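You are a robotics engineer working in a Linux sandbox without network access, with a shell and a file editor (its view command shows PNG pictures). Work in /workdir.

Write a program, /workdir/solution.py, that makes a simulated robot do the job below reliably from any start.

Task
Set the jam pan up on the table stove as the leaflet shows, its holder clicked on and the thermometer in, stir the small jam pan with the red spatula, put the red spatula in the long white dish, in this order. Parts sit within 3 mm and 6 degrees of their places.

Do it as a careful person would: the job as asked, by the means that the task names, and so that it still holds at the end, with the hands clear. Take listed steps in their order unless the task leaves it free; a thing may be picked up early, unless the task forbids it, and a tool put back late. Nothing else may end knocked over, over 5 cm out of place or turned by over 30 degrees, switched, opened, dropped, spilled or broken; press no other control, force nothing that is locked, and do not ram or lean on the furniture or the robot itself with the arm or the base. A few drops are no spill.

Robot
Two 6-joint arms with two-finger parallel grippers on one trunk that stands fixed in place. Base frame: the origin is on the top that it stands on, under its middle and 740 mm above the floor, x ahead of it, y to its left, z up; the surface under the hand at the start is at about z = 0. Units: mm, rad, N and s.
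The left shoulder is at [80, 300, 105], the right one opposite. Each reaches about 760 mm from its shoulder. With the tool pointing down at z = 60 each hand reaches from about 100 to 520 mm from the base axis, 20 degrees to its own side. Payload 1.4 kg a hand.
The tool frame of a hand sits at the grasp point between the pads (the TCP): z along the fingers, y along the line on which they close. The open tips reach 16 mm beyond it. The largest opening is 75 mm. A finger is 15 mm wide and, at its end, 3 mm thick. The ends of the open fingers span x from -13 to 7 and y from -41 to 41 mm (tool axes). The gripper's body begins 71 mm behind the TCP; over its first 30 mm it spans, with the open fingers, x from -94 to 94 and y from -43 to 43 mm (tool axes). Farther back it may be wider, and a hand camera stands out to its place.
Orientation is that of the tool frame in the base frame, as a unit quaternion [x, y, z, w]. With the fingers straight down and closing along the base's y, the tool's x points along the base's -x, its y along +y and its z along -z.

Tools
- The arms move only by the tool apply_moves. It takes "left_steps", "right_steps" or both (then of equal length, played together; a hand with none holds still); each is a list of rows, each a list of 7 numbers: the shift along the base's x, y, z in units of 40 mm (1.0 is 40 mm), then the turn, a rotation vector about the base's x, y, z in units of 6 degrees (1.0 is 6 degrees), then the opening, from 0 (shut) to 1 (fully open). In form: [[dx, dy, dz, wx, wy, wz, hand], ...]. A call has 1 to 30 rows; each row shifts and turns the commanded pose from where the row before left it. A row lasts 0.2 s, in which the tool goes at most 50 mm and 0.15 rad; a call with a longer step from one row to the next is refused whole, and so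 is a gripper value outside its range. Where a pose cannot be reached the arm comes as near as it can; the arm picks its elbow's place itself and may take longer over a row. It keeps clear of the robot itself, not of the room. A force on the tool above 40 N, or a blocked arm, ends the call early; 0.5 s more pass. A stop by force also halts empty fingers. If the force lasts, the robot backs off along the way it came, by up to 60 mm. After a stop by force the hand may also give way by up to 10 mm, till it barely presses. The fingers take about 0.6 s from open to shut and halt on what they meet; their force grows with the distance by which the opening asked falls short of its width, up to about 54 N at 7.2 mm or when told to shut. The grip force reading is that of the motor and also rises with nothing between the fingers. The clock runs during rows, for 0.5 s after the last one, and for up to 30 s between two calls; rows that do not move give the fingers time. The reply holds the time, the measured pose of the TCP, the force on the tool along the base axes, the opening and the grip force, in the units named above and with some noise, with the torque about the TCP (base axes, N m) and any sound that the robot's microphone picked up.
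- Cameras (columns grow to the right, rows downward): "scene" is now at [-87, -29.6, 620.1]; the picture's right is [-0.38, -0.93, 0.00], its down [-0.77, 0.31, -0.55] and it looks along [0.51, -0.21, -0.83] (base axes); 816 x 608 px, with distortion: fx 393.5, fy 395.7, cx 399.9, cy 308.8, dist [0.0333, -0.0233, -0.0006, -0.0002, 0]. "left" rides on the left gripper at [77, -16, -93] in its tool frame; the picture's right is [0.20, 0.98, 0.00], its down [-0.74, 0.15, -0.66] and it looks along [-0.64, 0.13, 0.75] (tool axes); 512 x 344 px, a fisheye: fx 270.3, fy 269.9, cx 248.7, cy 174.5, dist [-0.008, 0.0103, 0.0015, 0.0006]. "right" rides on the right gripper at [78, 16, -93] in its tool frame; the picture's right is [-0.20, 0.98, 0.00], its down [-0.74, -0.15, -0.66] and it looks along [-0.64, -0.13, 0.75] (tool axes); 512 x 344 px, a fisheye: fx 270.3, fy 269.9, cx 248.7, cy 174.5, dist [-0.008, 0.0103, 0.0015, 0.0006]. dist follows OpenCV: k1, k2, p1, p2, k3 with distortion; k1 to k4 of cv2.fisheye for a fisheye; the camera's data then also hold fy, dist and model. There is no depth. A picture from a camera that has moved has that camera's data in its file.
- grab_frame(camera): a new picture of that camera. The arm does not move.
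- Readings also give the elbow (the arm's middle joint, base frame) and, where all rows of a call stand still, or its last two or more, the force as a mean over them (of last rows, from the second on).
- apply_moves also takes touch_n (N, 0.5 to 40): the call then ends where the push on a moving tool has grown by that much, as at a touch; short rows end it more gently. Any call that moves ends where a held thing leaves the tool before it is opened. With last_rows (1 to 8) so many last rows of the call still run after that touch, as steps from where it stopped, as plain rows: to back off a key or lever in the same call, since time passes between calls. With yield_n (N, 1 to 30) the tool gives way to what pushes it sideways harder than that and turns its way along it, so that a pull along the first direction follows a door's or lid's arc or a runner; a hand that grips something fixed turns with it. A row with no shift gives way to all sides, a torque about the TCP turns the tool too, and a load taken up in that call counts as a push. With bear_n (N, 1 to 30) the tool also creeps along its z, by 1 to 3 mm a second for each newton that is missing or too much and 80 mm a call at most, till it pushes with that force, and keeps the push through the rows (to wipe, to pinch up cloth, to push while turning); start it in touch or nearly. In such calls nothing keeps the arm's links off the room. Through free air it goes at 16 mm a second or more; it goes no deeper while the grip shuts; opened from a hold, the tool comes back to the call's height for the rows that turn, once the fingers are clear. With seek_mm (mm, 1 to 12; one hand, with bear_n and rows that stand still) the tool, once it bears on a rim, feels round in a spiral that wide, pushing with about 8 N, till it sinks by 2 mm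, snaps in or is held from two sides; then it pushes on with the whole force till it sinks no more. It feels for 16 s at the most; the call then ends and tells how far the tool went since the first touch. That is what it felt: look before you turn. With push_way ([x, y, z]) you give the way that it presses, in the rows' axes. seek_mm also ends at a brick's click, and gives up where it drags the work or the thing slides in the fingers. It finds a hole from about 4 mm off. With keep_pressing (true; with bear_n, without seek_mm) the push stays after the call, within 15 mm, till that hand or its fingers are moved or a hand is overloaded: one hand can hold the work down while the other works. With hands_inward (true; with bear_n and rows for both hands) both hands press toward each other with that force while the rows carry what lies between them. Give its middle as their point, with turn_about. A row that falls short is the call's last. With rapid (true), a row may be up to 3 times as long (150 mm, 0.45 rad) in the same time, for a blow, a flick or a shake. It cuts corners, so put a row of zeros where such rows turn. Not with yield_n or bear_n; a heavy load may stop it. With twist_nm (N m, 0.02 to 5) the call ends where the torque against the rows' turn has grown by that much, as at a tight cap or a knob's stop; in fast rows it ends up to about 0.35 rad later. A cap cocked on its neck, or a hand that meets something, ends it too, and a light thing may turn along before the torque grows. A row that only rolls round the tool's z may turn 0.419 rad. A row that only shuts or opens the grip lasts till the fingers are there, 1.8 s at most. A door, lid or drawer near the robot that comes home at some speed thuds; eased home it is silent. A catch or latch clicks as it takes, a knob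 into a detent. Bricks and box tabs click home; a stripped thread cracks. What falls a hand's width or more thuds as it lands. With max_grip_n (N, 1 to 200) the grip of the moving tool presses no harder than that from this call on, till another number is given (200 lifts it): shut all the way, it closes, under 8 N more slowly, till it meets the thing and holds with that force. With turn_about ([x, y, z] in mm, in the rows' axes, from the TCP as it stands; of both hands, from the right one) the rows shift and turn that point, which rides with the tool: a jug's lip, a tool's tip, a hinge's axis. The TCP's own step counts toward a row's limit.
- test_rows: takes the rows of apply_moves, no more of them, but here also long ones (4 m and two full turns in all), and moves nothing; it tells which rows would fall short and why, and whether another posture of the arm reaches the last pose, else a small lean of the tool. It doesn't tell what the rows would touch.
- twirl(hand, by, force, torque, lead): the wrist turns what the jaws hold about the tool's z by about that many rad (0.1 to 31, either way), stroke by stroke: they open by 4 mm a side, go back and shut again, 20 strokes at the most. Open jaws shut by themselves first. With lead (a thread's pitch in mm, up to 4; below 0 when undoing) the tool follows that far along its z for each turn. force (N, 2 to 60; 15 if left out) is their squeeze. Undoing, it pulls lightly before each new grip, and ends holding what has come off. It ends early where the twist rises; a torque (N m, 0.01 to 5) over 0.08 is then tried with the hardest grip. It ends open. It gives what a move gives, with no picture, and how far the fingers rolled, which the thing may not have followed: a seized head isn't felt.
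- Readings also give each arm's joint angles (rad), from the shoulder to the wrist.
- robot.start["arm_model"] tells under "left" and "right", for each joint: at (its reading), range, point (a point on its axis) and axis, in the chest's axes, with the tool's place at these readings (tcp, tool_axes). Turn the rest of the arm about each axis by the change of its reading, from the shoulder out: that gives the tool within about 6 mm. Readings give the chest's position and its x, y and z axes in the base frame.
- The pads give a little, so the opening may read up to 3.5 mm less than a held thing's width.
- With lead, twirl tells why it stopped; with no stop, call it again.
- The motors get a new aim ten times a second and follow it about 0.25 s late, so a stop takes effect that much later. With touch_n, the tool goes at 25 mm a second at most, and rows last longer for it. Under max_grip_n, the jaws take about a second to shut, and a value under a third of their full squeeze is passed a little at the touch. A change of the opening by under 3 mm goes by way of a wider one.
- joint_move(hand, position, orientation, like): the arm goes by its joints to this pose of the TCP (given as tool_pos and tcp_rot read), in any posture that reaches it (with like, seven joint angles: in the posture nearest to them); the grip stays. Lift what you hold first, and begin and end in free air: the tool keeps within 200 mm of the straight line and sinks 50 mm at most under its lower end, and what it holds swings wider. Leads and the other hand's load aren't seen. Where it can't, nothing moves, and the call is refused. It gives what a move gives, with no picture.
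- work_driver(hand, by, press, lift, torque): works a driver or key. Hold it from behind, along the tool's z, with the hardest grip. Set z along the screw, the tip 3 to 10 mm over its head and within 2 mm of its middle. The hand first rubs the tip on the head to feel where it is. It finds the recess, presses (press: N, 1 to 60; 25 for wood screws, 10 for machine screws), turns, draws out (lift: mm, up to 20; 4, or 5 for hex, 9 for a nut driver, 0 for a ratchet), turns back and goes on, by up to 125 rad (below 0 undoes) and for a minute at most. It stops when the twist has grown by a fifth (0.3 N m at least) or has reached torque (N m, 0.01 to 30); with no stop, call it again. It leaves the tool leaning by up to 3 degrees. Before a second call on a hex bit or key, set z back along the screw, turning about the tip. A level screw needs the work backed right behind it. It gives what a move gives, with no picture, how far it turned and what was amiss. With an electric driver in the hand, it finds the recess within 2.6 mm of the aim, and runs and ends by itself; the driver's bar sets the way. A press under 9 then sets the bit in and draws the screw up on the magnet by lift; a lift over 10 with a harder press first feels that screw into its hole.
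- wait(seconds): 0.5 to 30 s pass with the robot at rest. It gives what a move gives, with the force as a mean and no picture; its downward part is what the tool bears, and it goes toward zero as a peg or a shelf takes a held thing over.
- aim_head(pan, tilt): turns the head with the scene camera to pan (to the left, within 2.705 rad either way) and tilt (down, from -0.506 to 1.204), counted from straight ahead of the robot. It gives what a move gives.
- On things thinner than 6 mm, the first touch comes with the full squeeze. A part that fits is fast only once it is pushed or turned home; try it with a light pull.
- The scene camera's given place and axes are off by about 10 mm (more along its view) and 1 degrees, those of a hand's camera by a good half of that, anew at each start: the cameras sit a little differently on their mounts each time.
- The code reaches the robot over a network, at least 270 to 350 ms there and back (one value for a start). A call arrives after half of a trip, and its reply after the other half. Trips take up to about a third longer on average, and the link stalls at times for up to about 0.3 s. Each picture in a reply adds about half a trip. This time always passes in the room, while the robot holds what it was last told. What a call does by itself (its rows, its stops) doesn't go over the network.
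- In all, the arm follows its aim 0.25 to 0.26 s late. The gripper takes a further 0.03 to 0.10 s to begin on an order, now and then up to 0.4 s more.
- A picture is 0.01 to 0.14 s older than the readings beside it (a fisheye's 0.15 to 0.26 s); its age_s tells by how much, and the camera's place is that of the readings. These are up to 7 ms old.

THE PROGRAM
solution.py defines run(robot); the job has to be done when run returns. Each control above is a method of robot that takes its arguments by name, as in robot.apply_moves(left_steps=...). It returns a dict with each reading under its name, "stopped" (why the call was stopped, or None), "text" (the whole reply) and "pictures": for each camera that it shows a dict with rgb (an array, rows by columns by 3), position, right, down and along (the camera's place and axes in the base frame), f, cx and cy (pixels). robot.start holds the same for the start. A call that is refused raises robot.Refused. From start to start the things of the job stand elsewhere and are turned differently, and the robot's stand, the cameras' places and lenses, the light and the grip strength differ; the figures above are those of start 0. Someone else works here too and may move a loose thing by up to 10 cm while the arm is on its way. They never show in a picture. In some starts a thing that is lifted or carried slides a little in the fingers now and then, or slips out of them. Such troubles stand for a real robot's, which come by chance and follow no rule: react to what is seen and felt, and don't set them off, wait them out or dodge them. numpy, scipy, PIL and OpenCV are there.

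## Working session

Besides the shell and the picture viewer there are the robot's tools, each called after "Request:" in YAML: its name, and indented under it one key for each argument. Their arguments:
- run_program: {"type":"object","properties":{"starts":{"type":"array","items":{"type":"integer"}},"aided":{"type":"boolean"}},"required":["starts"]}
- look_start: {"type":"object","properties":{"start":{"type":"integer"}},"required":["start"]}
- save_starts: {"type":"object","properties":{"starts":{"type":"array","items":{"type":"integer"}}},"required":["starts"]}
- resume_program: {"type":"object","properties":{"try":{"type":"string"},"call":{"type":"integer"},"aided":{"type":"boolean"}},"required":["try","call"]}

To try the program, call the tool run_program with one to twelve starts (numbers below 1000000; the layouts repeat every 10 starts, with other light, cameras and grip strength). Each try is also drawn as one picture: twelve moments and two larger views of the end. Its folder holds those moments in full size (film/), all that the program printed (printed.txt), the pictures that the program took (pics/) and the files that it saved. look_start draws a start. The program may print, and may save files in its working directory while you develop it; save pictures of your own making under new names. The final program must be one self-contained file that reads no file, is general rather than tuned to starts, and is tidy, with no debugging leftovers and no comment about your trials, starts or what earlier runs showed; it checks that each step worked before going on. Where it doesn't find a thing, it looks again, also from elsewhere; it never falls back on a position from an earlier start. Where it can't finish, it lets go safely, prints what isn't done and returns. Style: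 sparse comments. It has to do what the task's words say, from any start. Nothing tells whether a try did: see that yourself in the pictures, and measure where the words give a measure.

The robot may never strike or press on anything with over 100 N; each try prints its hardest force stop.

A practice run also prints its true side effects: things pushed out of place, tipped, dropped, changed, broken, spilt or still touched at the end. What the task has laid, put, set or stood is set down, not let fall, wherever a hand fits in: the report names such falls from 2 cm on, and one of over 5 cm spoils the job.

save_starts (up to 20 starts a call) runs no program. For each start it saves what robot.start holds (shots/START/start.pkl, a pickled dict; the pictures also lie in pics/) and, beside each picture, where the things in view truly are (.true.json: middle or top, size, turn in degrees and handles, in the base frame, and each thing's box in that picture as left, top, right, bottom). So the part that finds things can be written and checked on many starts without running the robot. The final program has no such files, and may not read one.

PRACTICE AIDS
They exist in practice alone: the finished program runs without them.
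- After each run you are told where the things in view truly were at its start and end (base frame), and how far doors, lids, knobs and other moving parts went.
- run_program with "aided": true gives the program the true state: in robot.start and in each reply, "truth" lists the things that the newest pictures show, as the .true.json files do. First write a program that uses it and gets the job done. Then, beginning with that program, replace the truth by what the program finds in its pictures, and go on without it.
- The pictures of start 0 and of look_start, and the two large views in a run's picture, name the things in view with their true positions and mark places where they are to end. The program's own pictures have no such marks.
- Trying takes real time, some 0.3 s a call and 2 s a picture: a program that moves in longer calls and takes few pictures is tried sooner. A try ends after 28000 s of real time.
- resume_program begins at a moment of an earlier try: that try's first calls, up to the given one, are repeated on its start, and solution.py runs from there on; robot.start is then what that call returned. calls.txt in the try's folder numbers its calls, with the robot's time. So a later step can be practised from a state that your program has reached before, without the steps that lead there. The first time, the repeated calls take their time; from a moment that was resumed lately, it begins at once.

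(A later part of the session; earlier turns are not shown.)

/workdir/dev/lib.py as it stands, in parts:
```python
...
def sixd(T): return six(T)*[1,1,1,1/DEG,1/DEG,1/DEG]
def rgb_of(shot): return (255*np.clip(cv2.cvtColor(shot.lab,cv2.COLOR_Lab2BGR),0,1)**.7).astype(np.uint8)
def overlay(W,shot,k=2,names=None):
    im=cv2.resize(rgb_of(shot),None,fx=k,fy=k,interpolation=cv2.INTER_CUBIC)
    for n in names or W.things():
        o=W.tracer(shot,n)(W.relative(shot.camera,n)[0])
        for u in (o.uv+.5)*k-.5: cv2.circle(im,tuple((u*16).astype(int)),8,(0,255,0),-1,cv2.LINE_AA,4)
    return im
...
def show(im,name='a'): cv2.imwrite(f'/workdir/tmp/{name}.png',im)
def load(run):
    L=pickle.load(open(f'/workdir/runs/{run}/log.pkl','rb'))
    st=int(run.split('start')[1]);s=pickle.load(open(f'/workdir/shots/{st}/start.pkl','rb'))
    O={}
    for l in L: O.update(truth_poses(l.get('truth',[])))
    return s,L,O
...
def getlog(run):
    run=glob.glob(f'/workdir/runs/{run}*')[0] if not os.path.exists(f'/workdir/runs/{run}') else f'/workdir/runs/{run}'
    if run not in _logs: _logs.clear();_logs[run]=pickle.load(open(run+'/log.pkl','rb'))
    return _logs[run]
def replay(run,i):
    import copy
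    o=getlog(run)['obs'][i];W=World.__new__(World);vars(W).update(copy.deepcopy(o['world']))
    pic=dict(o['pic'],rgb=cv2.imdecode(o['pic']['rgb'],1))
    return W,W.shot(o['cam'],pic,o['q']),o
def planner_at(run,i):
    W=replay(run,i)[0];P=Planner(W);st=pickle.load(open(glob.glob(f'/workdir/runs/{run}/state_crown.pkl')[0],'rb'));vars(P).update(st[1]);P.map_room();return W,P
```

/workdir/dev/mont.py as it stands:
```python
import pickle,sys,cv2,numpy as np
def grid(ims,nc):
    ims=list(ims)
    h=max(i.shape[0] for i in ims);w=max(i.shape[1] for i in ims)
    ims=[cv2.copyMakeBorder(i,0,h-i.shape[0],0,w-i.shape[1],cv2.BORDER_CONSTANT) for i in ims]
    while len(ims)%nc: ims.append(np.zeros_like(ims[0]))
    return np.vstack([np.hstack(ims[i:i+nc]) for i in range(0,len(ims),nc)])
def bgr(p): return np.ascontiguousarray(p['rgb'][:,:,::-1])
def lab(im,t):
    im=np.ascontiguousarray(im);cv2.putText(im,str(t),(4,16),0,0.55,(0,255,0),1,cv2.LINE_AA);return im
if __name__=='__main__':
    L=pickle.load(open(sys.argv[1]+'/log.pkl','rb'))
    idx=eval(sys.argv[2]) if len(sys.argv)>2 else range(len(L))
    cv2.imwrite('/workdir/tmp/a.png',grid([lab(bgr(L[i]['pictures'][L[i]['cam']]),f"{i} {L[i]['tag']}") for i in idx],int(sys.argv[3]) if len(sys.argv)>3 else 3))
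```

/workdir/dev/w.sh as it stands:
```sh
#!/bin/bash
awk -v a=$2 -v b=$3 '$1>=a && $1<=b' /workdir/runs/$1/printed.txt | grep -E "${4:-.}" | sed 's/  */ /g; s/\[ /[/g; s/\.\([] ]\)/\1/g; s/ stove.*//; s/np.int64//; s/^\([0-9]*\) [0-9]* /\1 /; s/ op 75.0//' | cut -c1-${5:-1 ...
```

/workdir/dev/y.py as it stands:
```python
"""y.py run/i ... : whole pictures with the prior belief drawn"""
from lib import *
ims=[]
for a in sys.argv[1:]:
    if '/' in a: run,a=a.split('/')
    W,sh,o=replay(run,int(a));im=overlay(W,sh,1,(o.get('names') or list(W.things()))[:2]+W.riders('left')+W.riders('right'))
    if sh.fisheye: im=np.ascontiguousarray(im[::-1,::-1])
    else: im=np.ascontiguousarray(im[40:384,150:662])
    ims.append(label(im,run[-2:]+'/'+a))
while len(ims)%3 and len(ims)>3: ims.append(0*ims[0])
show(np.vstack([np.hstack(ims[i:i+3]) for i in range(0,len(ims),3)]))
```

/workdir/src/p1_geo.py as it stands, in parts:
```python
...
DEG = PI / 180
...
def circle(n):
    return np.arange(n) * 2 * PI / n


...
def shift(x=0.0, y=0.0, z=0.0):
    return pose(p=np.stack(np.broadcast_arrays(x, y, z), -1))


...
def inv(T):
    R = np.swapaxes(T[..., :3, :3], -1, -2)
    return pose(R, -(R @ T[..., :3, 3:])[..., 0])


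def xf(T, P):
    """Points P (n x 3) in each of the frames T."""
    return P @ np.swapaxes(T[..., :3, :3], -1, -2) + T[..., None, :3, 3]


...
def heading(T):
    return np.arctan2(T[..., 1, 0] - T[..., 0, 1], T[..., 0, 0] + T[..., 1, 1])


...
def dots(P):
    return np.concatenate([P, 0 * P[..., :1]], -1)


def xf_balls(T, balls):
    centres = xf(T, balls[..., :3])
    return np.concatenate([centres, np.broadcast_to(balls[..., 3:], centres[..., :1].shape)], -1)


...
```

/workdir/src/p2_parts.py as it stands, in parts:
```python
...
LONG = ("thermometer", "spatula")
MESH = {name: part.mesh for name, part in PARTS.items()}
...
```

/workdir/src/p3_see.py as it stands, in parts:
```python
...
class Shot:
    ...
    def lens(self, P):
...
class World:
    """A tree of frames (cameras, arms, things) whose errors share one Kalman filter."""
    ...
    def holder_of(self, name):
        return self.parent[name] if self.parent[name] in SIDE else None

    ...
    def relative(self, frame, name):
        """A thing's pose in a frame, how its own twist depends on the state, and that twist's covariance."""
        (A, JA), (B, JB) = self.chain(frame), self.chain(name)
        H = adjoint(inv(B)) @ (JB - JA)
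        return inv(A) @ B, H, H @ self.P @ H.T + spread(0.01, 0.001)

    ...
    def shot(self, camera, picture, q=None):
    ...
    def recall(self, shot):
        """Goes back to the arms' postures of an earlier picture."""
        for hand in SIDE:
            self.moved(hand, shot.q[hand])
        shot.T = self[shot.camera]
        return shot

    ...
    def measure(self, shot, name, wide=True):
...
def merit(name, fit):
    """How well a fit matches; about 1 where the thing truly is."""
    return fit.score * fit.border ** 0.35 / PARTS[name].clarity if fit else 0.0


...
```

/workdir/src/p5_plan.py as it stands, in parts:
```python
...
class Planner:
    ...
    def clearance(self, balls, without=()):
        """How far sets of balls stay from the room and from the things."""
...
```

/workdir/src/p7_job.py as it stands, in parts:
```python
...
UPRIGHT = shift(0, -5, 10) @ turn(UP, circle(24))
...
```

```bash
cd /workdir && dev/w.sh 021_start102 190 208; dev/w.sh 021_start456780 280 296; sed -n 1,180p src/p2_parts.py
```

```text
190 see#85 left pan 0.71/0.81 d1.2
191 see#86 scene pan 0.78/0.94 d0.3
191 SEATED pan True [0.4 -0.5 -0.3] [0 0.1 0.4] 
191 STATE thermometer cpu 85
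191 PLAN thermometer ('take', 'right', (146))
192 go r 10 [336 -599 87] off [-0.7 -3 2.5] F [-4 4 -2] op 50.7
193 see#87 right therm --
194 see#88 scene therm 1.29/0.51 d0.3
195 go r 4 [351 -592 57] off [-1.3 2 -1.9] F [-2 -1 2] op 50.7
196 go r 5 [350 -594 59] off [-2.5 -0.2 0.1] F [-3 4 -2] op 50.7
197 see#89 right therm --
198 see#90 scene therm 1.20/0.45 d0.3
198 steer 4 calls [-2.1 -0.1 1.4 0 0.3 -0.6]
199 go r 4 [365 -593 35] off [0.3 0.4 -1.6] F [-1 0 1] op 50.7
200 go r 5 [365 -594 37] off [0.7 -0.8 0.2] F [-3 5 -1] op 50.7
201 see#91 right therm --
202 see#92 scene therm 1.13/0.34 d0.0
202 steer 4 calls [0.7 0.8 -0.2 -0.1 0 0.8]
203 grip right (0, 25) 16.1 20.8
204 grip right (np.float64(48.7),) 48.3 0.0
205 go r 5 [341 -597 75] off [-0.2 0.9 -1.5] F [1 1 -2] op 48.3
205 TROUBLE the fingers missed the thermometer
205 PLAN thermometer ('take', 'right', (146))
206 go r 1 [337 -597 85] off [0.3 -0.6 1.1] F [0 1 -2] op 50.9
207 see#93 right therm --
208 see#94 scene therm 1.32/0.50 d0.2
280 see#125 right pan 1.22/0.92 d3.4
281 go l 11 [272 -85 223] off [2 2.2 -3 ] F [2 -4 2] op 74.5
282 see#126 left pan 0.69/0.95 d1.6
283 see#127 scene pan 0.86/0.96 d0.5
283 SEATED pan True [-0.8 0.3 -0.1] [-0 -0 1.2] 
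283 STATE thermometer cpu 99
283 PLAN thermometer ('take', 'right', (141))
284 go r 19 [358 -598 87] off [-3.3 3.8 2.3] F [-5 5 -2] op 51.1
285 see#128 right therm --
286 see#129 scene therm 1.40/0.55 d0.4
287 go r 4 [368 -600 53] off [1.1 -0.1 -1.4] F [-0 -0 2] op 51.1
288 see#130 right therm --
289 see#131 scene therm 1.13/0.46 d0.3
289 steer 3 calls [0.9 0.2 -1.6 0.5 0.2 0.2]
290 go r 3 [371 -599 31] off [-0 0 0.6] F [0 -2 2] op 51.1
291 see#132 right therm --
292 see#133 scene therm 0.76/0.33 d0.2
292 steer 3 calls [0.2 0 0.5 -0.1 0.1 0.1]
293 grip right (0, 25) 16.9 20.9
294 grip right (np.float64(48.7),) 48.6 0.1
295 go r 5 [365 -601 69] off [2.6 -3.7 -3.3] F [-0 1 -2] op 49.0
295 TROUBLE the fingers missed the thermometer
295 PLAN thermometer ('take', 'right', (141))
296 go r 1 [362 -602 86] off [0.9 -1.3 1.6] F [1 0 -3] op 50.4
# Shapes

class Mesh:
    """Closed triangle pieces, each with a paint, and the edges that a camera can see on them."""

    def __init__(self, *pieces):
        tris, ends, normals, paints = [], [], [], []
        for V, F, paint in pieces:
            V, where = np.unique(np.round(V, 4), axis=0, return_inverse=True)
            F = where.ravel()[F]
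            N = np.cross(V[F[:, 1]] - V[F[:, 0]], V[F[:, 2]] - V[F[:, 0]])
            F, N = F[norm(N, axis=1) > 1e-6], N[norm(N, axis=1) > 1e-6]
            if np.sum(N * V[F[:, 0]]) < 0:
                F, N = F[:, ::-1], -N
            E = np.sort(np.concatenate([F[:, [0, 1]], F[:, [1, 2]], F[:, [2, 0]]]), axis=1)
            order = np.lexsort(E.T)
            E, N = E[order], unit(np.tile(N, (3, 1)))[order]
            i = np.flatnonzero((E[1:] == E[:-1]).all(1) & (np.sum(N[1:] * N[:-1], 1) < 0.9999))
            tris.append(V[F])
            ends.append(V[E[i]])
            normals.append(np.stack([N[i], N[i + 1]], 1))
            paints += [paint] * len(i)
        self.tris, self.ends, self.normals = np.concatenate(tris), np.concatenate(ends), np.concatenate(normals)
        self.paints = np.array(paints)
        self.sharp = np.sum(self.normals[:, 0] * self.normals[:, 1], 1) < 0.6
        self.corners = np.unique(self.ends.reshape(-1, 3), axis=0)
        self.middle = (self.corners.min(0) + self.corners.max(0)) / 2
        self.radius = norm(self.corners - self.middle, axis=1).max()
        dense = np.concatenate(np.linspace(self.ends[:, 0], self.ends[:, 1], 12))
        self.skin = dense[np.unique(dense // (self.radius / 5), axis=0, return_index=True)[1]]

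    def edge_points(self, eye, spacing, most):
        """Points, directions, outward normals (zero on creases) and paints of the edges that face the eye."""
        a, b = self.ends[:, 0], self.ends[:, 1]
        front = np.einsum("ijk,ik->ij", self.normals, eye - a) > 0
        rim = front[:, 0] != front[:, 1]
        i = np.flatnonzero(rim | (self.sharp & front.all(1)))
        seen = norm(unit(a[i] - eye) - unit(b[i] - eye), axis=1)
        seen /= max(spacing, seen.sum() / most)
        total = np.r_[0, np.cumsum(seen)]
        at = np.arange(0.5, total[-1])
        k = np.searchsorted(total, at) - 1
        part, i = (at - total[k]) / seen[k], i[k]
        return (a[i] + part[:, None] * (b[i] - a[i]), unit(b[i] - a[i]), self.normals[i].sum(1) * rim[i, None],
                self.paints[i])


def loft(sections, paint, closed=False):
    S = np.asarray(sections, float)
    n, m = S.shape[:2]
    i, j = np.meshgrid(np.arange(n if closed else n - 1), np.arange(m), indexing="ij")
    a, b, c, d = (((i + di) % n * m + (j + dj) % m).ravel() for di, dj in ((0, 0), (0, 1), (1, 1), (1, 0)))
    F = [np.c_[a, b, c], np.c_[a, c, d]]
    if not closed:
        k = np.arange(1, m - 1)
        F += [np.c_[0 * k, k + 1, k], np.c_[0 * k, k, k + 1] + (n - 1) * m]
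    return S.reshape(-1, 3), np.concatenate(F), paint


def lathe(profile, paint, n=48):
    return loft([[(r * np.cos(a), r * np.sin(a), z) for r, z in profile] for a in circle(n)], paint, True)


def slab(x0, x1, y0, y1, z):
    return [(x0, y0, z), (x1, y0, z), (x1, y1, z), (x0, y1, z)]


def box(x0, x1, y0, y1, z0, z1, paint):
    return loft([slab(x0, x1, y0, y1, z) for z in (z0, z1)], paint)


def rounded(hx, hy, r, z, n=4):
    return [((hx - r) * sx + r * np.cos(a), (hy - r) * sy + r * np.sin(a), z)
            for k, (sx, sy) in enumerate(((1, 1), (-1, 1), (-1, -1), (1, -1)))
            for a in (k + np.linspace(0, 1, n)) * PI / 2]


def placed(piece, T):
    return xf(T, piece[0]), piece[1], piece[2]


def stove_mesh():
    top = 55.8
    body = [rounded(119.2 - inset, 119.2 - inset, 6 - inset, z) for inset, z in ((0, 10), (0, 49.4), (1.5, 52.9), (5, 54.4))]
    return Mesh(loft(body, "cream"), box(-110.6, 110.6, -110.6, 110.6, 40, top, "steel"),
                placed(lathe([(88.4, 57.7), (89.3, 60.7), (88.95, 59.2)], "steel", 32), turn(UP, PI / 32)),
                lathe([(0, top), (9.4, top), (9.4, top + 6.7), (8.4, top + 9.3), (0, top + 9.3)], "steel", 24),
                placed(lathe([(0, top), (2.2, top), (2.2, 68.5), (1, 72.5), (0, 72.5)], "white", 10), shift(0, -24.9)),
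                placed(lathe([(0, 0), (13, 0), (12.6, 11), (0, 11)], "black", 20),
                       shift(72.5, -120.5, 29) @ turn(X_AXIS, PI / 2)))


def crown_mesh():
    gap = np.arcsin(5.9 / 28.8)
    outer = [(5.9, -20.2), *((28.8 * np.sin(a), -28.8 * np.cos(a)) for a in np.linspace(gap, 2 * PI - gap, 37)), (-5.9, -20.2)]
    inner = [(10.5 * np.sin(a), -10.5 * np.cos(a)) for a in np.r_[0, 0.3, np.linspace(0.62, 2 * PI - 0.62, 39), -0.3]]
    outer = [(0, -20.2), (3, -20.2), *outer, (-3, -20.2)]
    return Mesh(loft([[(*i, 0), (*o, 0), (*o, 16.2), (*i, 16.2)] for o, i in zip(outer, inner)], "brass", True))


def support_mesh():
    prong = loft([[(a, -2.9, low), (a, 2.9, low), (b, 2.9, high), (b, -2.9, high)]
                  for a, low, b, high in ((82.4, 3, 86.5, 3), (82.4, 29, 86.5, 35.4), (36.5, 29, 36.5, 35.4))], "black")
    tip = loft([slab(79.9, 86.5, -2.9, 2.9, 35.4), slab(85.2, 86.5, -2.9, 2.9, 42.9)], "black")
    return Mesh(lathe([(80.7, 0), (88.2, 0), (88.2, 7.8), (80.7, 7.8)], "black"),
                *(placed(piece, T) for T in turn(UP, circle(4)) for piece in (prong, tip)))


def pan_mesh():
    path = np.array([(72, -29.1), (99.9, -23.6), (104.1, -21.4), (105.9, -17.6)])
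    path = np.r_[path, path[::-1] * [1, -1]]
    ways = unit(np.diff(path, axis=0))
    ways = unit(np.r_[ways[:1], ways[1:] + ways[:-1], ways[-1:]])
    handle = loft([[(x + 4.2 * np.cos(a) * v, y - 4.2 * np.cos(a) * u, 68.2 + 4.2 * np.sin(a)) for a in circle(10)]
                   for (x, y), (u, v) in zip(path, ways)], "purple")
    wall = [(0, 0), (68, 0.3), (73.4, 1.8), (76, 4.2), (76.8, 7.5), (77.6, 75), (75.2, 75), (73, 10), (66, 4), (0, 4)]
    bead = [(76.3 + 1.5 * np.cos(a), 75 + 1.5 * np.sin(a)) for a in circle(8)]
    rib = lathe([(0, 53), (2.8, 54), (2.8, 73.5), (0, 74.5)], "red", 10)
    return Mesh(lathe(wall, "purple"), lathe(bead, "purple"), handle, placed(handle, turn(UP, PI)),
                *(placed(rib, shift(x, 80, 0.6)) for x in (-12.7, 12.7)))


def holder_mesh():
    half = np.array([((9.1, -14.1), (9.1, -11.3)), ((17.9, -14.1), (15, -11.3)), ((17.9, 1.7), (15, -1.4))])
    sleeve = [[(*a, 0.3), (*b, 0.3), (*b, 28.1), (*a, 28.1)] for a, b in np.r_[half, half[::-1] * [-1, 1]]]
    clip = [[(-9, *a), (9, *a), (9, *b), (-9, *b)]
            for a, b in (((2, 16.8), (2, 32.2)), ((9.4, 16.8), (13.6, 32.2)), ((12.1, 2.2), (13.6, 2.2)))]
    return Mesh(loft(sleeve, "red"), loft(clip, "red"))


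def thermometer_mesh():
    blade = [slab(-w, w, -t, t, z) for w, t, z in ((8.4, 1.5, 0), (14, 3.3, 10.8), (14, 3.3, 180))]
    return Mesh(loft(blade, "steel"), box(-11.6, 11.6, -3.6, 3.6, 12, 162.5, "white"),
                box(-14.6, 14.6, -5.5, 5.5, 168.5, 205, "black"))


def spatula_mesh():
    def ovals(*sizes):
        return [[(w * np.cos(a), t * np.sin(a), z) for a in circle(12)] for w, t, z in sizes]
    return Mesh(loft(ovals((19.4, 1, 0), (25.4, 1.5, 7), (26.4, 3, 58.4), (12.3, 5, 79.8)), "red"),
                loft(ovals((9.8, 4.3, 70), (9.8, 4.3, 243), (4.2, 3.1, 250)), "white"))


def dish_mesh():
    return Mesh(loft([rounded(141, 41, 25, 0, 7), rounded(145, 45, 29, 15, 7)], "white"))


def finger_mesh(side):
    def section(z):
        inner, outer, back = 0.0447 * (14.8 - z) - 0.08, finger_thickness(z), finger_back(z)
        return [(6.97, side * inner, z), (6.9, side * outer, z), (back + 2, side * outer * 0.6, z), (back, side * inner, z)]
    return Mesh(loft([section(z) for z in (14.8, -11.8, -53.3, -75)], "black"))


def lid_mesh():
    profile = [(0, 0), (9, 0), (9, 6.1), (25.6, 6.1), (26.6, 7.1), (26.6, 13.3), (25.6, 14.3), (0, 15.7)]
    return Mesh(lathe(profile, "black", 36))


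BOARD, PLATE, DISH_FLOOR = 10.0, 55.8, 4.0
LYING = turn(X_AXIS, -PI / 2)
# symmetry: the turns in which a body looks the same; rests: how it may lie on what is under it;
# slack: how far its height and tilt may differ from that (mm, degrees); clarity: the score of a true fit.
Part = namedtuple("Part", "mesh symmetry rests slack clarity")
PARTS = {
    "stove": Part(stove_mesh(), 4, [shift()], (0.5, 0.15), 0.32),
    "pan": Part(pan_mesh(), 2, [shift()], (1.5, 0.7), 0.42),
    "support": Part(support_mesh(), 4, [shift()], (1.5, 1), 0.48),
    "spatula": Part(spatula_mesh(), 1, [shift(z=17) @ LYING], (4, 1.5), 0.55),
    "lid": Part(lid_mesh(), 36, [shift(z=1.5)], (2, 2), 0.72),
    "dish": Part(dish_mesh(), 2, [shift()], (0.5, 0.2), 0.5),
    "thermometer": Part(thermometer_mesh(), 1, [shift(z=17) @ LYING], (4, 1.5), 0.4),
    "crown": Part(crown_mesh(), 36, [shift()], (1.5, 1), 0.42),
    "holder": Part(holder_mesh(), 1, [shift(z=13) @ turn(X_AXIS, 3 * DEG)], (4, 3), 0.37)}
LONG = ("thermometer", "spatula")
MESH = {name: part.mesh for name, part in PARTS.items()}
FINGERS = {1: finger_mesh(1), -1: finger_mesh(-1)}
PALM = Mesh(box(-80, 14, -75, 75, -130, -58, "black"))
```

```bash
cd /workdir/dev && ls && cat > sv1.py <<'E'
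"""sv1.py run : replays the survey"""
from lib import *
import copy
def survey(run):
    L=getlog(run);W=World.__new__(World);vars(W).update(copy.deepcopy(L['obs'][0]['world']));W.fallen=set();W.clicked=False
    shots=[W.shot(o['cam'],dict(o['pic'],rgb=cv2.imdecode(o['pic']['rgb'],1)),o['q']) for o in L['obs'][:9]]
    return W,shots
if __name__=='__main__':
  for run in sys.argv[1:]:
    W,shots=survey(run)
    W2=World.__new__(World);vars(W2).update(pickle.load(open(f'/workdir/runs/{run}/state_crown.pkl','rb'))[0])
    print({n:sixd(W2[n]).round() for n in LONG})
    ims=[]
    for s in shots:
        W2.recall(s)
        fs={n:W2.measure(s,n,False) for n in LONG}
        print(s.camera,{n:f and '%.2f/%.2f b%.2f'%(merit(n,f),f.share,f.border) for n,f in fs.items()})
        if s.camera[0]!='l':
            im=overlay(W2,s,1,list(LONG)); ims.append(np.ascontiguousarray(im[::-1,::-1] if s.fisheye else im[40:384,300:812]))
    show(np.vstack([np.hstack(ims[0::2]),np.hstack(ims[1::2])]))
E
python sv1.py 021_start456780 021_start102
```

```text
G.json
ba.sh
ba1.py
ba2.py
base0.py
bun.pkl
bun.py
c.py
cam.py
ck.py
cu.py
d1.pkl
d2.pkl
e.py
e1.py
e2.py
e3.py
e4.py
e5.py
ed.py
err.pkl
err.py
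err2.py
ev.py
ffit.py
hb.py
insp.py
jump.py
kin.py
kin0.py
lib.py
mesh.py
mk.py
mont.py
mounts.pkl
mv.py
o1
o2
ov.py
p.sh
pb.py
pb2.py
pl.py
plot.py
pm.py
r1.py
r2.py
r3.py
r4.py
rec.pkl
red.py
rp.py
s.sh
st.py
t.py
tail.py
util.py
v.py
w.sh
x1.py
y.py
z.py
zoom.py
{'thermometer': array([ 494., -591.,   25.,  -66.,  -72.,   70.]), 'spatula': array([ 241., -605.,   28.,  -71.,   67.,  -68.])}
scene camera {'thermometer': '0.38/0.41 b0.22', 'spatula': '0.86/0.37 b0.69'}
left camera {'thermometer': None, 'spatula': None}
right camera {'thermometer': '0.64/0.67 b0.17', 'spatula': '1.11/0.55 b0.79'}
scene camera {'thermometer': '1.18/0.80 b0.88', 'spatula': '1.25/0.38 b0.83'}
left camera {'thermometer': None, 'spatula': None}
right camera {'thermometer': '1.36/0.58 b0.91', 'spatula': '1.62/0.18 b0.98'}
scene camera {'thermometer': '1.20/0.79 b0.88', 'spatula': '1.11/0.59 b0.79'}
left camera {'thermometer': '0.05/0.21 b0.05', 'spatula': '0.41/0.31 b0.47'}
right camera {'thermometer': None, 'spatula': None}
{'thermometer': array([ 490., -588.,   27.,  -67.,  -72.,   69.]), 'spatula': array([ 234., -590.,   38.,  -70.,   70.,  -67.])}
scene camera {'thermometer': '0.53/0.36 b0.56', 'spatula': '0.69/0.50 b0.52'}
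left camera {'thermometer': None, 'spatula': None}
right camera {'thermometer': '1.03/0.53 b0.88', 'spatula': '1.01/0.60 b0.71'}
scene camera {'thermometer': '1.14/0.63 b0.89', 'spatula': '0.69/0.71 b0.17'}
left camera {'thermometer': None, 'spatula': None}
right camera {'thermometer': '1.16/0.48 b0.84', 'spatula': '1.37/0.54 b0.98'}
scene camera {'thermometer': '1.12/0.64 b0.90', 'spatula': '1.20/0.94 b0.82'}
left camera {'thermometer': '0.40/0.18 b0.15', 'spatula': '0.44/0.37 b0.40'}
right camera {'thermometer': None, 'spatula': None}
```

View /workdir/tmp/a.png

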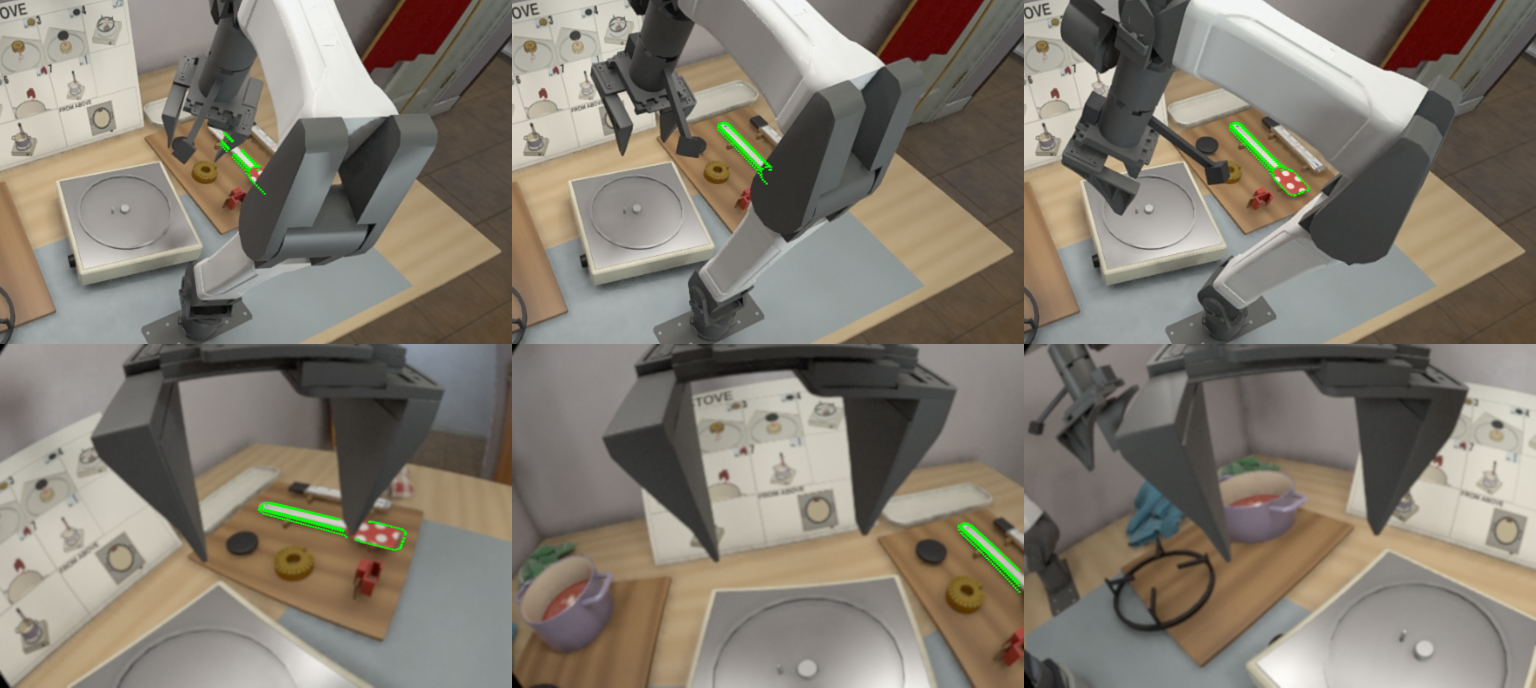

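```bash
cd /workdir/dev && python y.py 021_start57/94 96 98 021_start59/92 93 94; grep -h "PLAN.*rest" ../runs/0{18,19,20,21}*/printed.txt | awk '{print $4}' | sort | uniq -c; grep -h "held thing" ../runs/021_start5[79]/printed.txt | grep TEXT | cut -c100-600
```

```text
     19 holder
      7 pan
ow the measured one stopped in row 6 (right hand): the held thing left the tool; the commanded pose is now the measured one
ow the measured one stopped in row 7 (right hand): the held thing left the tool; the commanded pose is now the measured one
ow the measured one stopped in row 9 (right hand): the held thing left the tool; the commanded pose is now the measured one
```

View /workdir/tmp/a.png

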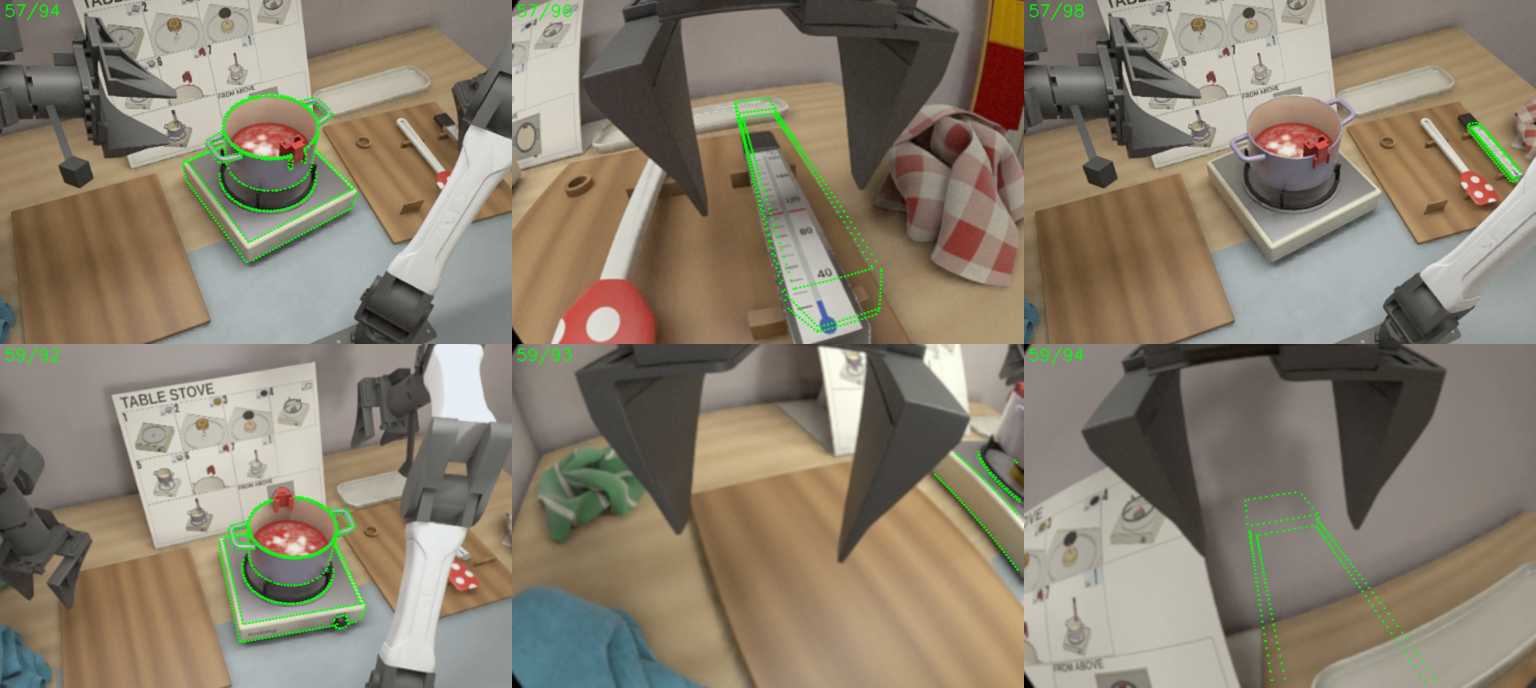

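```bash
cd /workdir/dev && cat > mer.py <<'E'
import re,glob,numpy as np,collections
D=collections.defaultdict(list)
for f in glob.glob('/workdir/runs/02[01]*/printed.txt'):
    for l in open(f):
        if 'see#' in l:
            cam=l.split()[3]
            for n,m,s in re.findall(r'(\w+) (\d\.\d\d)/(\d\.\d\d)',l): D[n,cam=='scene'].append(float(m))
for k in sorted(D): print(k,len(D[k]),np.percentile(D[k],[1,5,25,50,75,95]).round(2))
E
python mer.py; cd ..; dev/w.sh 021_start1238 255 363 "PLAN|STATE|SEATED|pan [0-9./]* d([2-9]|[0-9][0-9])|grip" | tail -50
```

```text
('crown', False) 233 [0.45 0.54 0.76 0.91 1.01 1.18]
('crown', True) 1 [0.6 0.6 0.6 0.6 0.6 0.6]
('dish', False) 53 [1.2  1.26 1.39 1.48 1.56 1.65]
('holde', False) 524 [0.53 0.64 0.85 1.05 1.18 1.46]
('holde', True) 73 [0.54 0.69 0.78 0.87 0.95 1.11]
('lid', False) 153 [0.47 0.53 0.69 0.87 1.07 1.16]
('pan', False) 931 [0.56 0.69 0.84 0.95 1.06 1.27]
('pan', True) 153 [0.72 0.76 0.82 0.87 0.92 0.98]
('spatu', False) 151 [0.41 0.44 0.64 0.79 1.2  1.38]
('spatu', True) 34 [0.43 0.45 0.49 0.6  0.67 0.83]
('stove', False) 648 [0.98 1.07 1.21 1.32 1.43 1.66]
('stove', True) 155 [1.25 1.31 1.4  1.48 1.57 1.66]
('suppo', False) 598 [0.48 0.57 0.72 0.84 1.01 1.22]
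('suppo', True) 113 [0.62 0.7  0.75 0.83 0.92 1.21]
('therm', False) 317 [0.46 0.53 0.65 0.78 1.03 1.34]
('therm', True) 94 [0.5  0.59 0.78 1.02 1.12 1.32]
267 grip left (49.5,) 49.7 0.1
271 SEATED thermometer True [0.5 -0.1 -0.6] [-0.2 0.1 -0 ] 
271 STATE stir cpu 134
271 PLAN spatula ('take', 'right', (72))
287 grip right (0, 200) 19.4 56.0
289 PLAN spatula ('pass', 'right', (26))
303 grip left (0, 200) 15.8 56.3
304 grip right (39.4,) 39.2 0.1
307 PLAN spatula ('pass', 'left', (67))
318 grip right (0, 200) 19.4 55.9
319 grip left (35.8,) 36.0 0.0
321 PLAN spatula ('finish', 'right', (16))
328 see#136 left spatu 0.67/0.88 d1.5 pan 0.83/0.70 d2.3
342 STATE lay cpu 146
342 PLAN spatula ('finish', 'right', (42))
351 grip right (39.4,) 39.2 0.0
360 see#147 right pan 1.06/0.85 d12.5
363 SEATED pan False [-3.9 0.8 -0.2] [0.1 0.1 3.8] 
363 PLAN pan ('take', 'right', (39))
```

```bash
cd /workdir; dev/w.sh 021_start1238 299 363 | cut -c1-110; cd dev; python y.py 021_start1238/132 134 136 137 138 139
```

```text
299 go l 5 [222 2 368] off [-1.6 -0.4 -0.6] F [-4 1 -2] op 41.8
300 go l 5 [223 2 367] off [-0.1 0 -0.6] F [-3 1 -2] op 41.8
301 see#126 left spatu --
302 see#127 scene spatu 0.82/0.88 d0.1
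302 steer 5 calls [-0.2 -0.5 0.1 -0.1 -0 0.4]
303 grip left (0, 200) 15.8 56.3
304 grip right (39.4,) 39.2 0.1
305 go r 5 [269 -67 394] off [-1.6 0.2 -4.3] F [2 0 3] op 39.2
306 see#128 left spatu --
307 see#129 scene spatu 0.76/0.95 d0.8
307 PLAN spatula ('pass', 'left', (67))
308 go r 16 [94 -131 135] off [-0.1 -0.8 -0.6] F [0 -1 2] op 39.2
309 go l 1 [225 3 361] off [0.4 -1 -2 ] F [-1 0 1] op 15.8
310 go r 12 [298 -104 413] off [-0.9 -1.7 2.1] F [-2 2 -3] op 41.4
311 see#130 right spatu 0.70/0.34 d1.7
312 go r 5 [305 -73 403] off [0 0.3 -1.2] F [1 -1 2] op 41.4
313 see#131 right spatu 0.74/0.37 d0.5
313 steer 2 calls [-0.9 0.9 0.2 0.2 0.1 -0.2]
314 go r 3 [311 -48 399] off [1.6 1 -1 ] F [-2 -1 -4] op 41.4
315 go r 5 [311 -48 396] off [0.8 0.5 -4.5] F [-2 -1 -4] op 41.4
316 go r 1 [310 -49 400] off [0.4 0.4 0.1] F [-3 0 -4] op 41.4
317 see#132 right spatu 0.81/0.37 d0.5
317 steer 4 calls [0.3 -0.5 -0.3 0.1 0.2 0.7]
318 grip right (0, 200) 19.4 55.9
319 grip left (35.8,) 36.0 0.0
320 go l 5 [222 46 350] off [0 -1.1 0.9] F [2 -2 2] op 36.0
321 see#133 right spatu 0.70/0.32 d3.9
321 PLAN spatula ('finish', 'right', (16))
322 go l 14 [342 236 256] off [-0.7 1.3 1.1] F [-2 -2 -5] op 36.0
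323 go r 17 [291 -261 424] off [-4 -1.4 -0.7] F [1 -1 4] op 19.4
324 go l 12 [319 -86 355] off [-0.8 -0.7 -5.1] F [-6 2 -3] op 74.9
325 see#134 left spatu 0.47/0.69 d2.4 pan 0.83/0.86 d1.4
326 see#135 scene spatu 0.62/0.50 d1.2 pan 0.92/0.74 d0.1
327 go l 7 [203 -110 344] off [0.3 1.9 -0.4] F [2 -2 4] op 74.9
328 see#136 left spatu 0.67/0.88 d1.5 pan 0.83/0.70 d2.3
329 see#137 scene spatu 0.63/0.49 d0.4 pan 0.91/0.75 d0.1
330 go r 4 [295 -261 400] off [-0.1 -1.3 -4.3] F [-1 2 4] op 19.4
331 go r 1 [295 -260 404] off [0.2 -0.1 -0.6] F [-1 1 -3] op 19.4
332 see#138 left spatu 0.56/0.80 d1.0 pan 0.85/0.70 d0.8
333 see#139 scene spatu 0.61/0.45 d0.1 pan 0.93/0.72 d0.2
333 steer 4 calls [-0.4 0 -0 -0 0.2 0 ]
334 go r 8 [294 -258 335] off [-0.9 2.3 0.9] F [-0 2 3] op 19.4
335 go r 23 [330 -283 337] off [-1.5 -0.8 2.6] F [-1 -3 -4] op 19.4
336 go r 23 [335 -279 338] off [-0.1 -1 3.4] F [-1 -2 -4] op 19.4
337 go r 23 [337 -275 338] off [-1.4 -0.4 3.6] F [-0 -2 -4] op 19.4
338 go r 23 [341 -271 337] off [0.1 -0.3 2.7] F [-0 -2 -4] op 19.4
339 go r 23 [339 -266 335] off [-2.4 -0.8 1 ] F [-0 -2 -4] op 19.4
340 go r 23 [341 -262 335] off [-1.3 -1.2 0.9] F [0 -3 -5] op 19.4
341 go r 5 [295 -259 337] off [0.2 1 2.7] F [2 -2 -2] op 19.4
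342 go r 9 [294 -260 427] off [-1.4 0.2 1.9] F [-1 -0 -5] op 19.4
342 STATE lay cpu 146
342 PLAN spatula ('finish', 'right', (42))
343 go r 19 [584 -526 74] off [-2.2 -2.7 -3.5] F [1 0 2] op 19.4
344 see#140 right dish 1.23/0.21 d3.6
345 go r 2 [586 -522 62] off [-0 0.2 0.1] F [3 -1 2] op 19.4
346 see#141 right dish 1.48/0.32 d6.6
347 go r 1 [589 -526 64] off [-0.6 0.4 1.4] F [-7 3 -1] op 19.4
348 see#142 right dish 1.43/0.28 d1.5
348 steer 4 calls [-0.3 1 0.6 0.1 -0.3 -0.7]
349 go r 4 [588 -528 46] off [0.3 -2.6 0.8] F [-1 1 1] op 19.4
350 see#143 right dish 1.42/0.33 d1.7
351 grip right (39.4,) 39.2 0.0
352 go r 5 [568 -522 76] off [1.6 -2.7 -8.2] F [6 -3 0] op 39.2
353 see#144 right dish 1.41/0.38 d0.9
354 go r 14 [464 -589 85] off [1.4 -3.2 -0.8] F [-0 0 1] op 74.9
355 go r 14 [458 -639 100] off [0.2 -0.6 0.2] F [1 -1 2] op 74.9
357 go r 8 [233 -565 194] off [-3.2 -1.4 4.9] F [2 -3 2] op 74.9
358 see#146 right pan --
359 go r 11 [240 -272 318] off [0.7 0.7 -2.7] F [0 -1 0] op 74.9
360 see#147 right pan 1.06/0.85 d12.5
361 go l 6 [177 -105 205] off [0.5 0 -1.2] F [1 -0 4] op 74.9
362 see#148 left pan 0.85/0.75 d0.9
363 see#149 scene pan 0.93/0.88 d0.4
363 SEATED pan False [-3.9 0.8 -0.2] [0.1 0.1 3.8] 
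363 PLAN pan ('take', 'right', (39))
```

View /workdir/tmp/a.png

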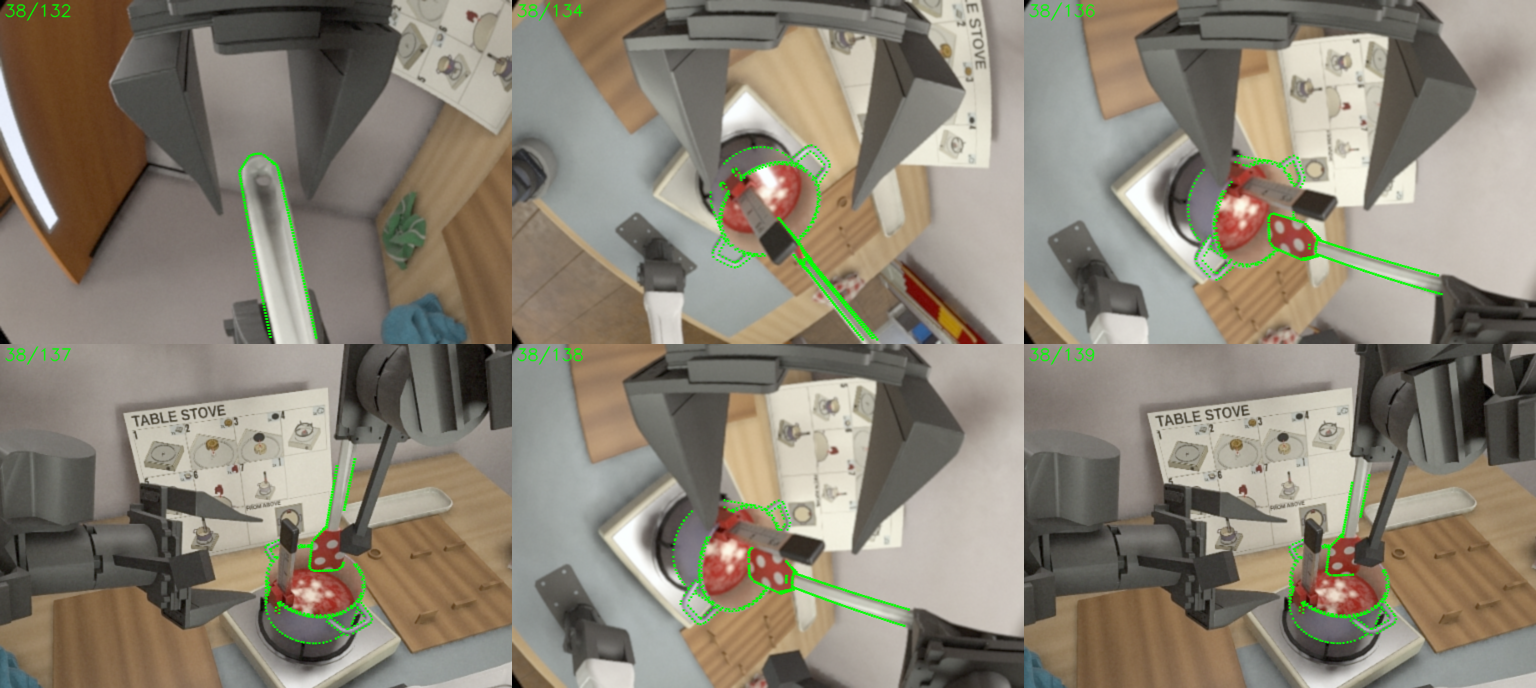

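```bash
cd /workdir/dev && cat > sug.py <<'E'
from lib import *
rows=[]
for d in sorted(glob.glob('/workdir/runs/02[01]*')):
    r=os.path.basename(d); L=getlog(r); obs=L['obs']
    st=[i for i,o in enumerate(obs) if o.get('names')==['spatula','pan','stove']]
    if not st: continue
    after=[i for i in range(st[-1]+1,len(obs)) if (obs[i].get('names') or [0])[0]=='pan'][:4]
    ims=[];out=[]
    for i in st[-2:]+after:
        W,shot,o=replay(r,i)
        g=np.stack(np.meshgrid(np.arange(-80,80,1.25),np.arange(-80,80,1.25)),-1)
        Q=xf(W.relative(shot.camera,'pan')[0],np.dstack([g,np.full(g.shape[:2],36.)]))
        im=cv2.remap(rgb_of(shot),np.float32(shot.lens(Q)),None,cv2.INTER_LINEAR);ims.append(im)
    rows.append(np.hstack(ims))
if len(rows)%2: rows.append(0*rows[0])
show(np.hstack([np.vstack(rows[::2]),np.vstack(rows[1::2])]))
E
python sug.py
```

```text
(no output)
```

View /workdir/tmp/a.png

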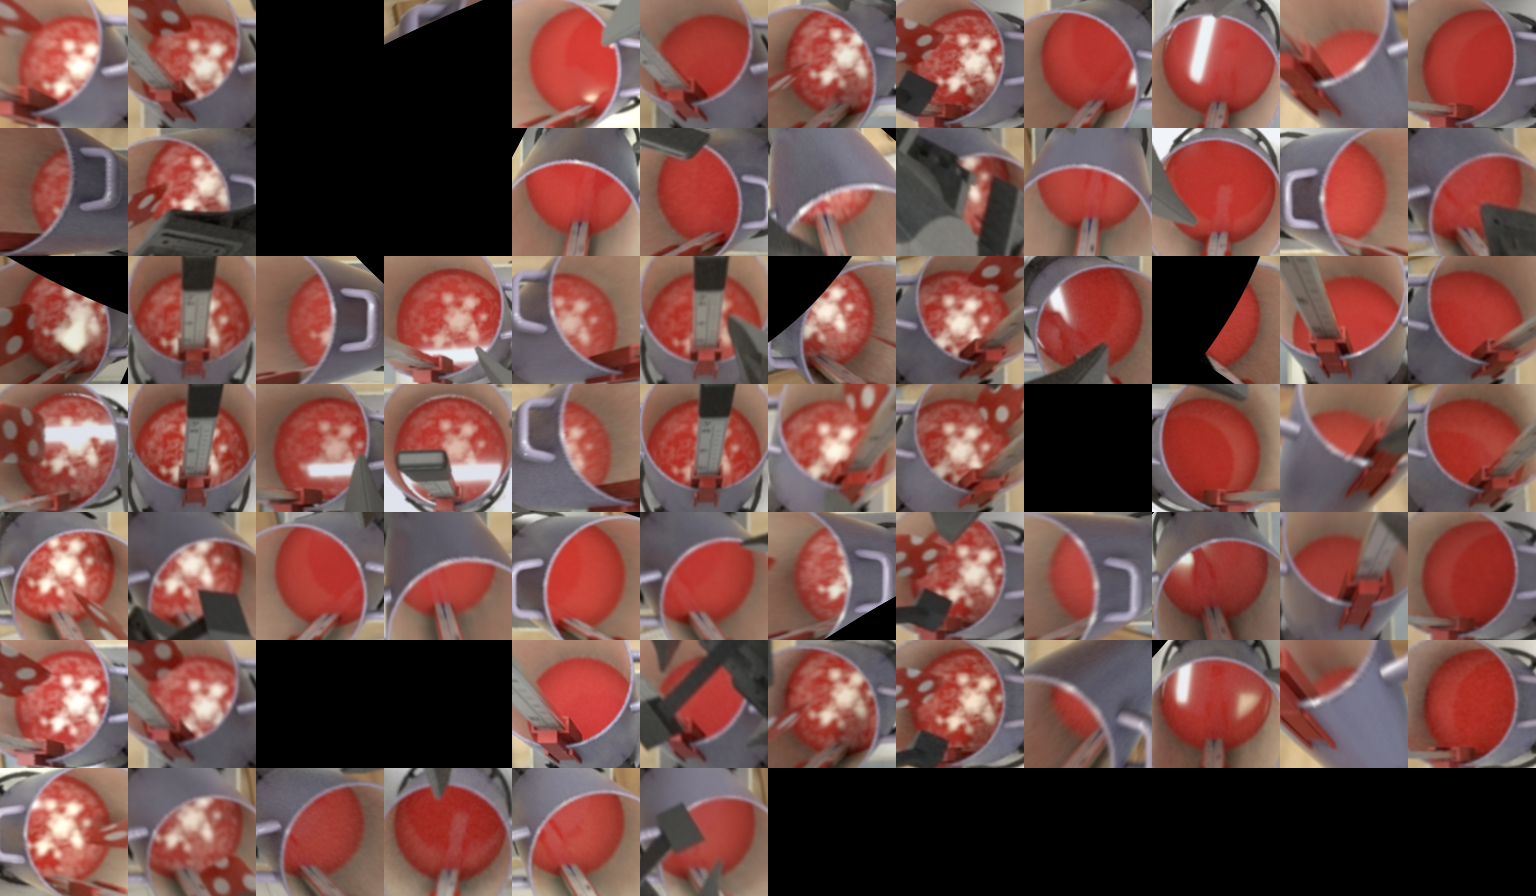

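```bash
cd /workdir/dev && cat > ring.py <<'E'
from lib import *
import re
for d in sorted(glob.glob('/workdir/runs/02[01]*')):
    r=os.path.basename(d); L=getlog(r); obs=L['obs']
    st=[i for i,o in enumerate(obs) if o.get('names')==['spatula','pan','stove']]
    if not st: continue
    W,P=planner_at(r,st[-1])
    rel=inv(W['pan'])@W['spatula'];k=int(round(heading(rel)/(15*DEG)))%24
    angles, radii = circle(24), np.arange(16, 60, 2);skin=MESH['spatula'].skin
    offsets = shift(np.outer(np.cos(angles), radii), np.outer(np.sin(angles), radii), 50)
    room = P.clearance(xf_balls(W["pan"] @ offsets @ UPRIGHT[k], dots(skin)), ["spatula"])
    print(r[-6:],k,W.holder_of('spatula')[0],sixd(rel)[:3].round(),radii[np.argmin(room > 14, 1)][::2])
E
python ring.py; cd ..; grep -A22 -m1 "PLAN spatula ('finish'" runs/021_start115/printed.txt | cut -c1-130 | tail -20
```

```text
tart40 11 r [ 1. -4. 78.] [34 40 46 42 42 36 36 38 44 44 36 32]
tart41 9 r [-0. -6. 81.] [38 48 32 28 40 38 40 48 42 34 30 32]
tart42 8 l [-0. -5. 79.] [40 54 28 24 38 40 44 50 38 32 30 32]
tart44 2 r [ 0. -5. 82.] [38 36 40 34 38 44 36 32 32 38 48 42]
tart45 18 r [-1. -5. 80.] [52 48 24 20 24 48 52 38 32 30 32 38]
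tart48 1 l [-1. -6. 81.] [36 36 42 42 46 40 34 32 36 44 44 38]
art115 18 r [ 1. -4. 79.] [52 48 24 20 24 48 52 38 32 30 32 38]
rt1238 16 r [ 1. -5. 80.] [44 40 34 24 28 54 40 32 30 32 38 50]
rt2344 2 r [ 3. -5. 81.] [38 36 40 34 38 44 36 32 32 38 48 42]
t34561 9 r [ 1. -6. 78.] [38 48 32 28 40 38 40 48 42 34 30 32]
456780 10 r [-1. -4. 79.] [36 44 38 34 40 36 38 42 48 38 32 32]
tart53 9 r [ 0. -6. 82.] [38 48 32 28 40 38 40 48 42 34 30 32]
tart66 22 r [ 0. -5. 80.] [36 44 38 34 40 36 38 42 48 38 32 32]
254 459     go l 8 [185. 126. 294.] off [-1.4 -2.1  2.1] F [2. 2. 3.] op 74.8
255 459     see#113 left spatu 0.57/0.81 d2.8 pan 0.92/0.27 d1.8 stove --
256 459     see#114 scene spatu 0.48/0.75 d3.2 pan 0.86/0.88 d0.4 stove 1.36/0.47 d0.4
257 466     go l 18 [236. 149. 334.] off [ 0.   0.5 -0.2] F [ 2.  1. -3.] op 74.8
258 466     see#115 left spatu 0.68/0.88 d1.3 pan 1.00/0.72 d1.2 stove 1.11/0.35 d1.9
259 466     see#116 scene spatu 0.49/0.74 d0.6 pan 0.82/0.96 d0.2 stove 1.35/0.49 d0.2
260 469     go r 4 [275.  52. 399.] off [-0.2  1.2 -1.2] F [-0.  0.  2.] op 19.4
261 469     see#117 left spatu 0.62/0.97 d1.2 pan 0.99/0.78 d1.0 stove 1.13/0.39 d0.9
262 469     see#118 scene spatu 0.50/0.66 d1.0 pan 0.86/0.96 d0.2 stove 1.36/0.51 d0.1
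262 469   steer 3 calls [-1.5  0.  -0.5 -0.2 -0.1 -0.1]
263 473     go r 6 [276.  52. 330.] off [ 0.9  0.5 -0. ] F [-1.  1.  2.] op 19.4
264 479     go r 24 [252.  28. 333.] off [-0.4 -0.7  3.4] F [2. 3. 1.] op 19.4
265 485     go r 24 [295.  82. 330.] off [-0.9  1.1  0.5] F [-3. -3. -1.] op 19.4
266 491     go r 24 [256.  12. 333.] off [0.3 0.2 2.5] F [2. 2. 2.] op 19.4
267 497     go r 24 [284.  95. 334.] off [-0.8  0.3  4.2] F [ 0. -1. -3.] op 19.4
268 499     go r 5 [274.  52. 332.] off [-0.8  0.4  1.6] F [4. 2. 1.] op 19.4
269 502     go r 8 [276.  52. 421.] off [0.9 0.9 1. ] F [-3. -2. -3.] op 19.4
269 502 STATE lay cpu 98
269 502 PLAN spatula ('finish', 'right', np.int64(43))
270 507     go r 17 [ 593. -229.   69.] off [ 0.1 -2.9  0.3] F [-8.  0. -3.] op 19.4
```

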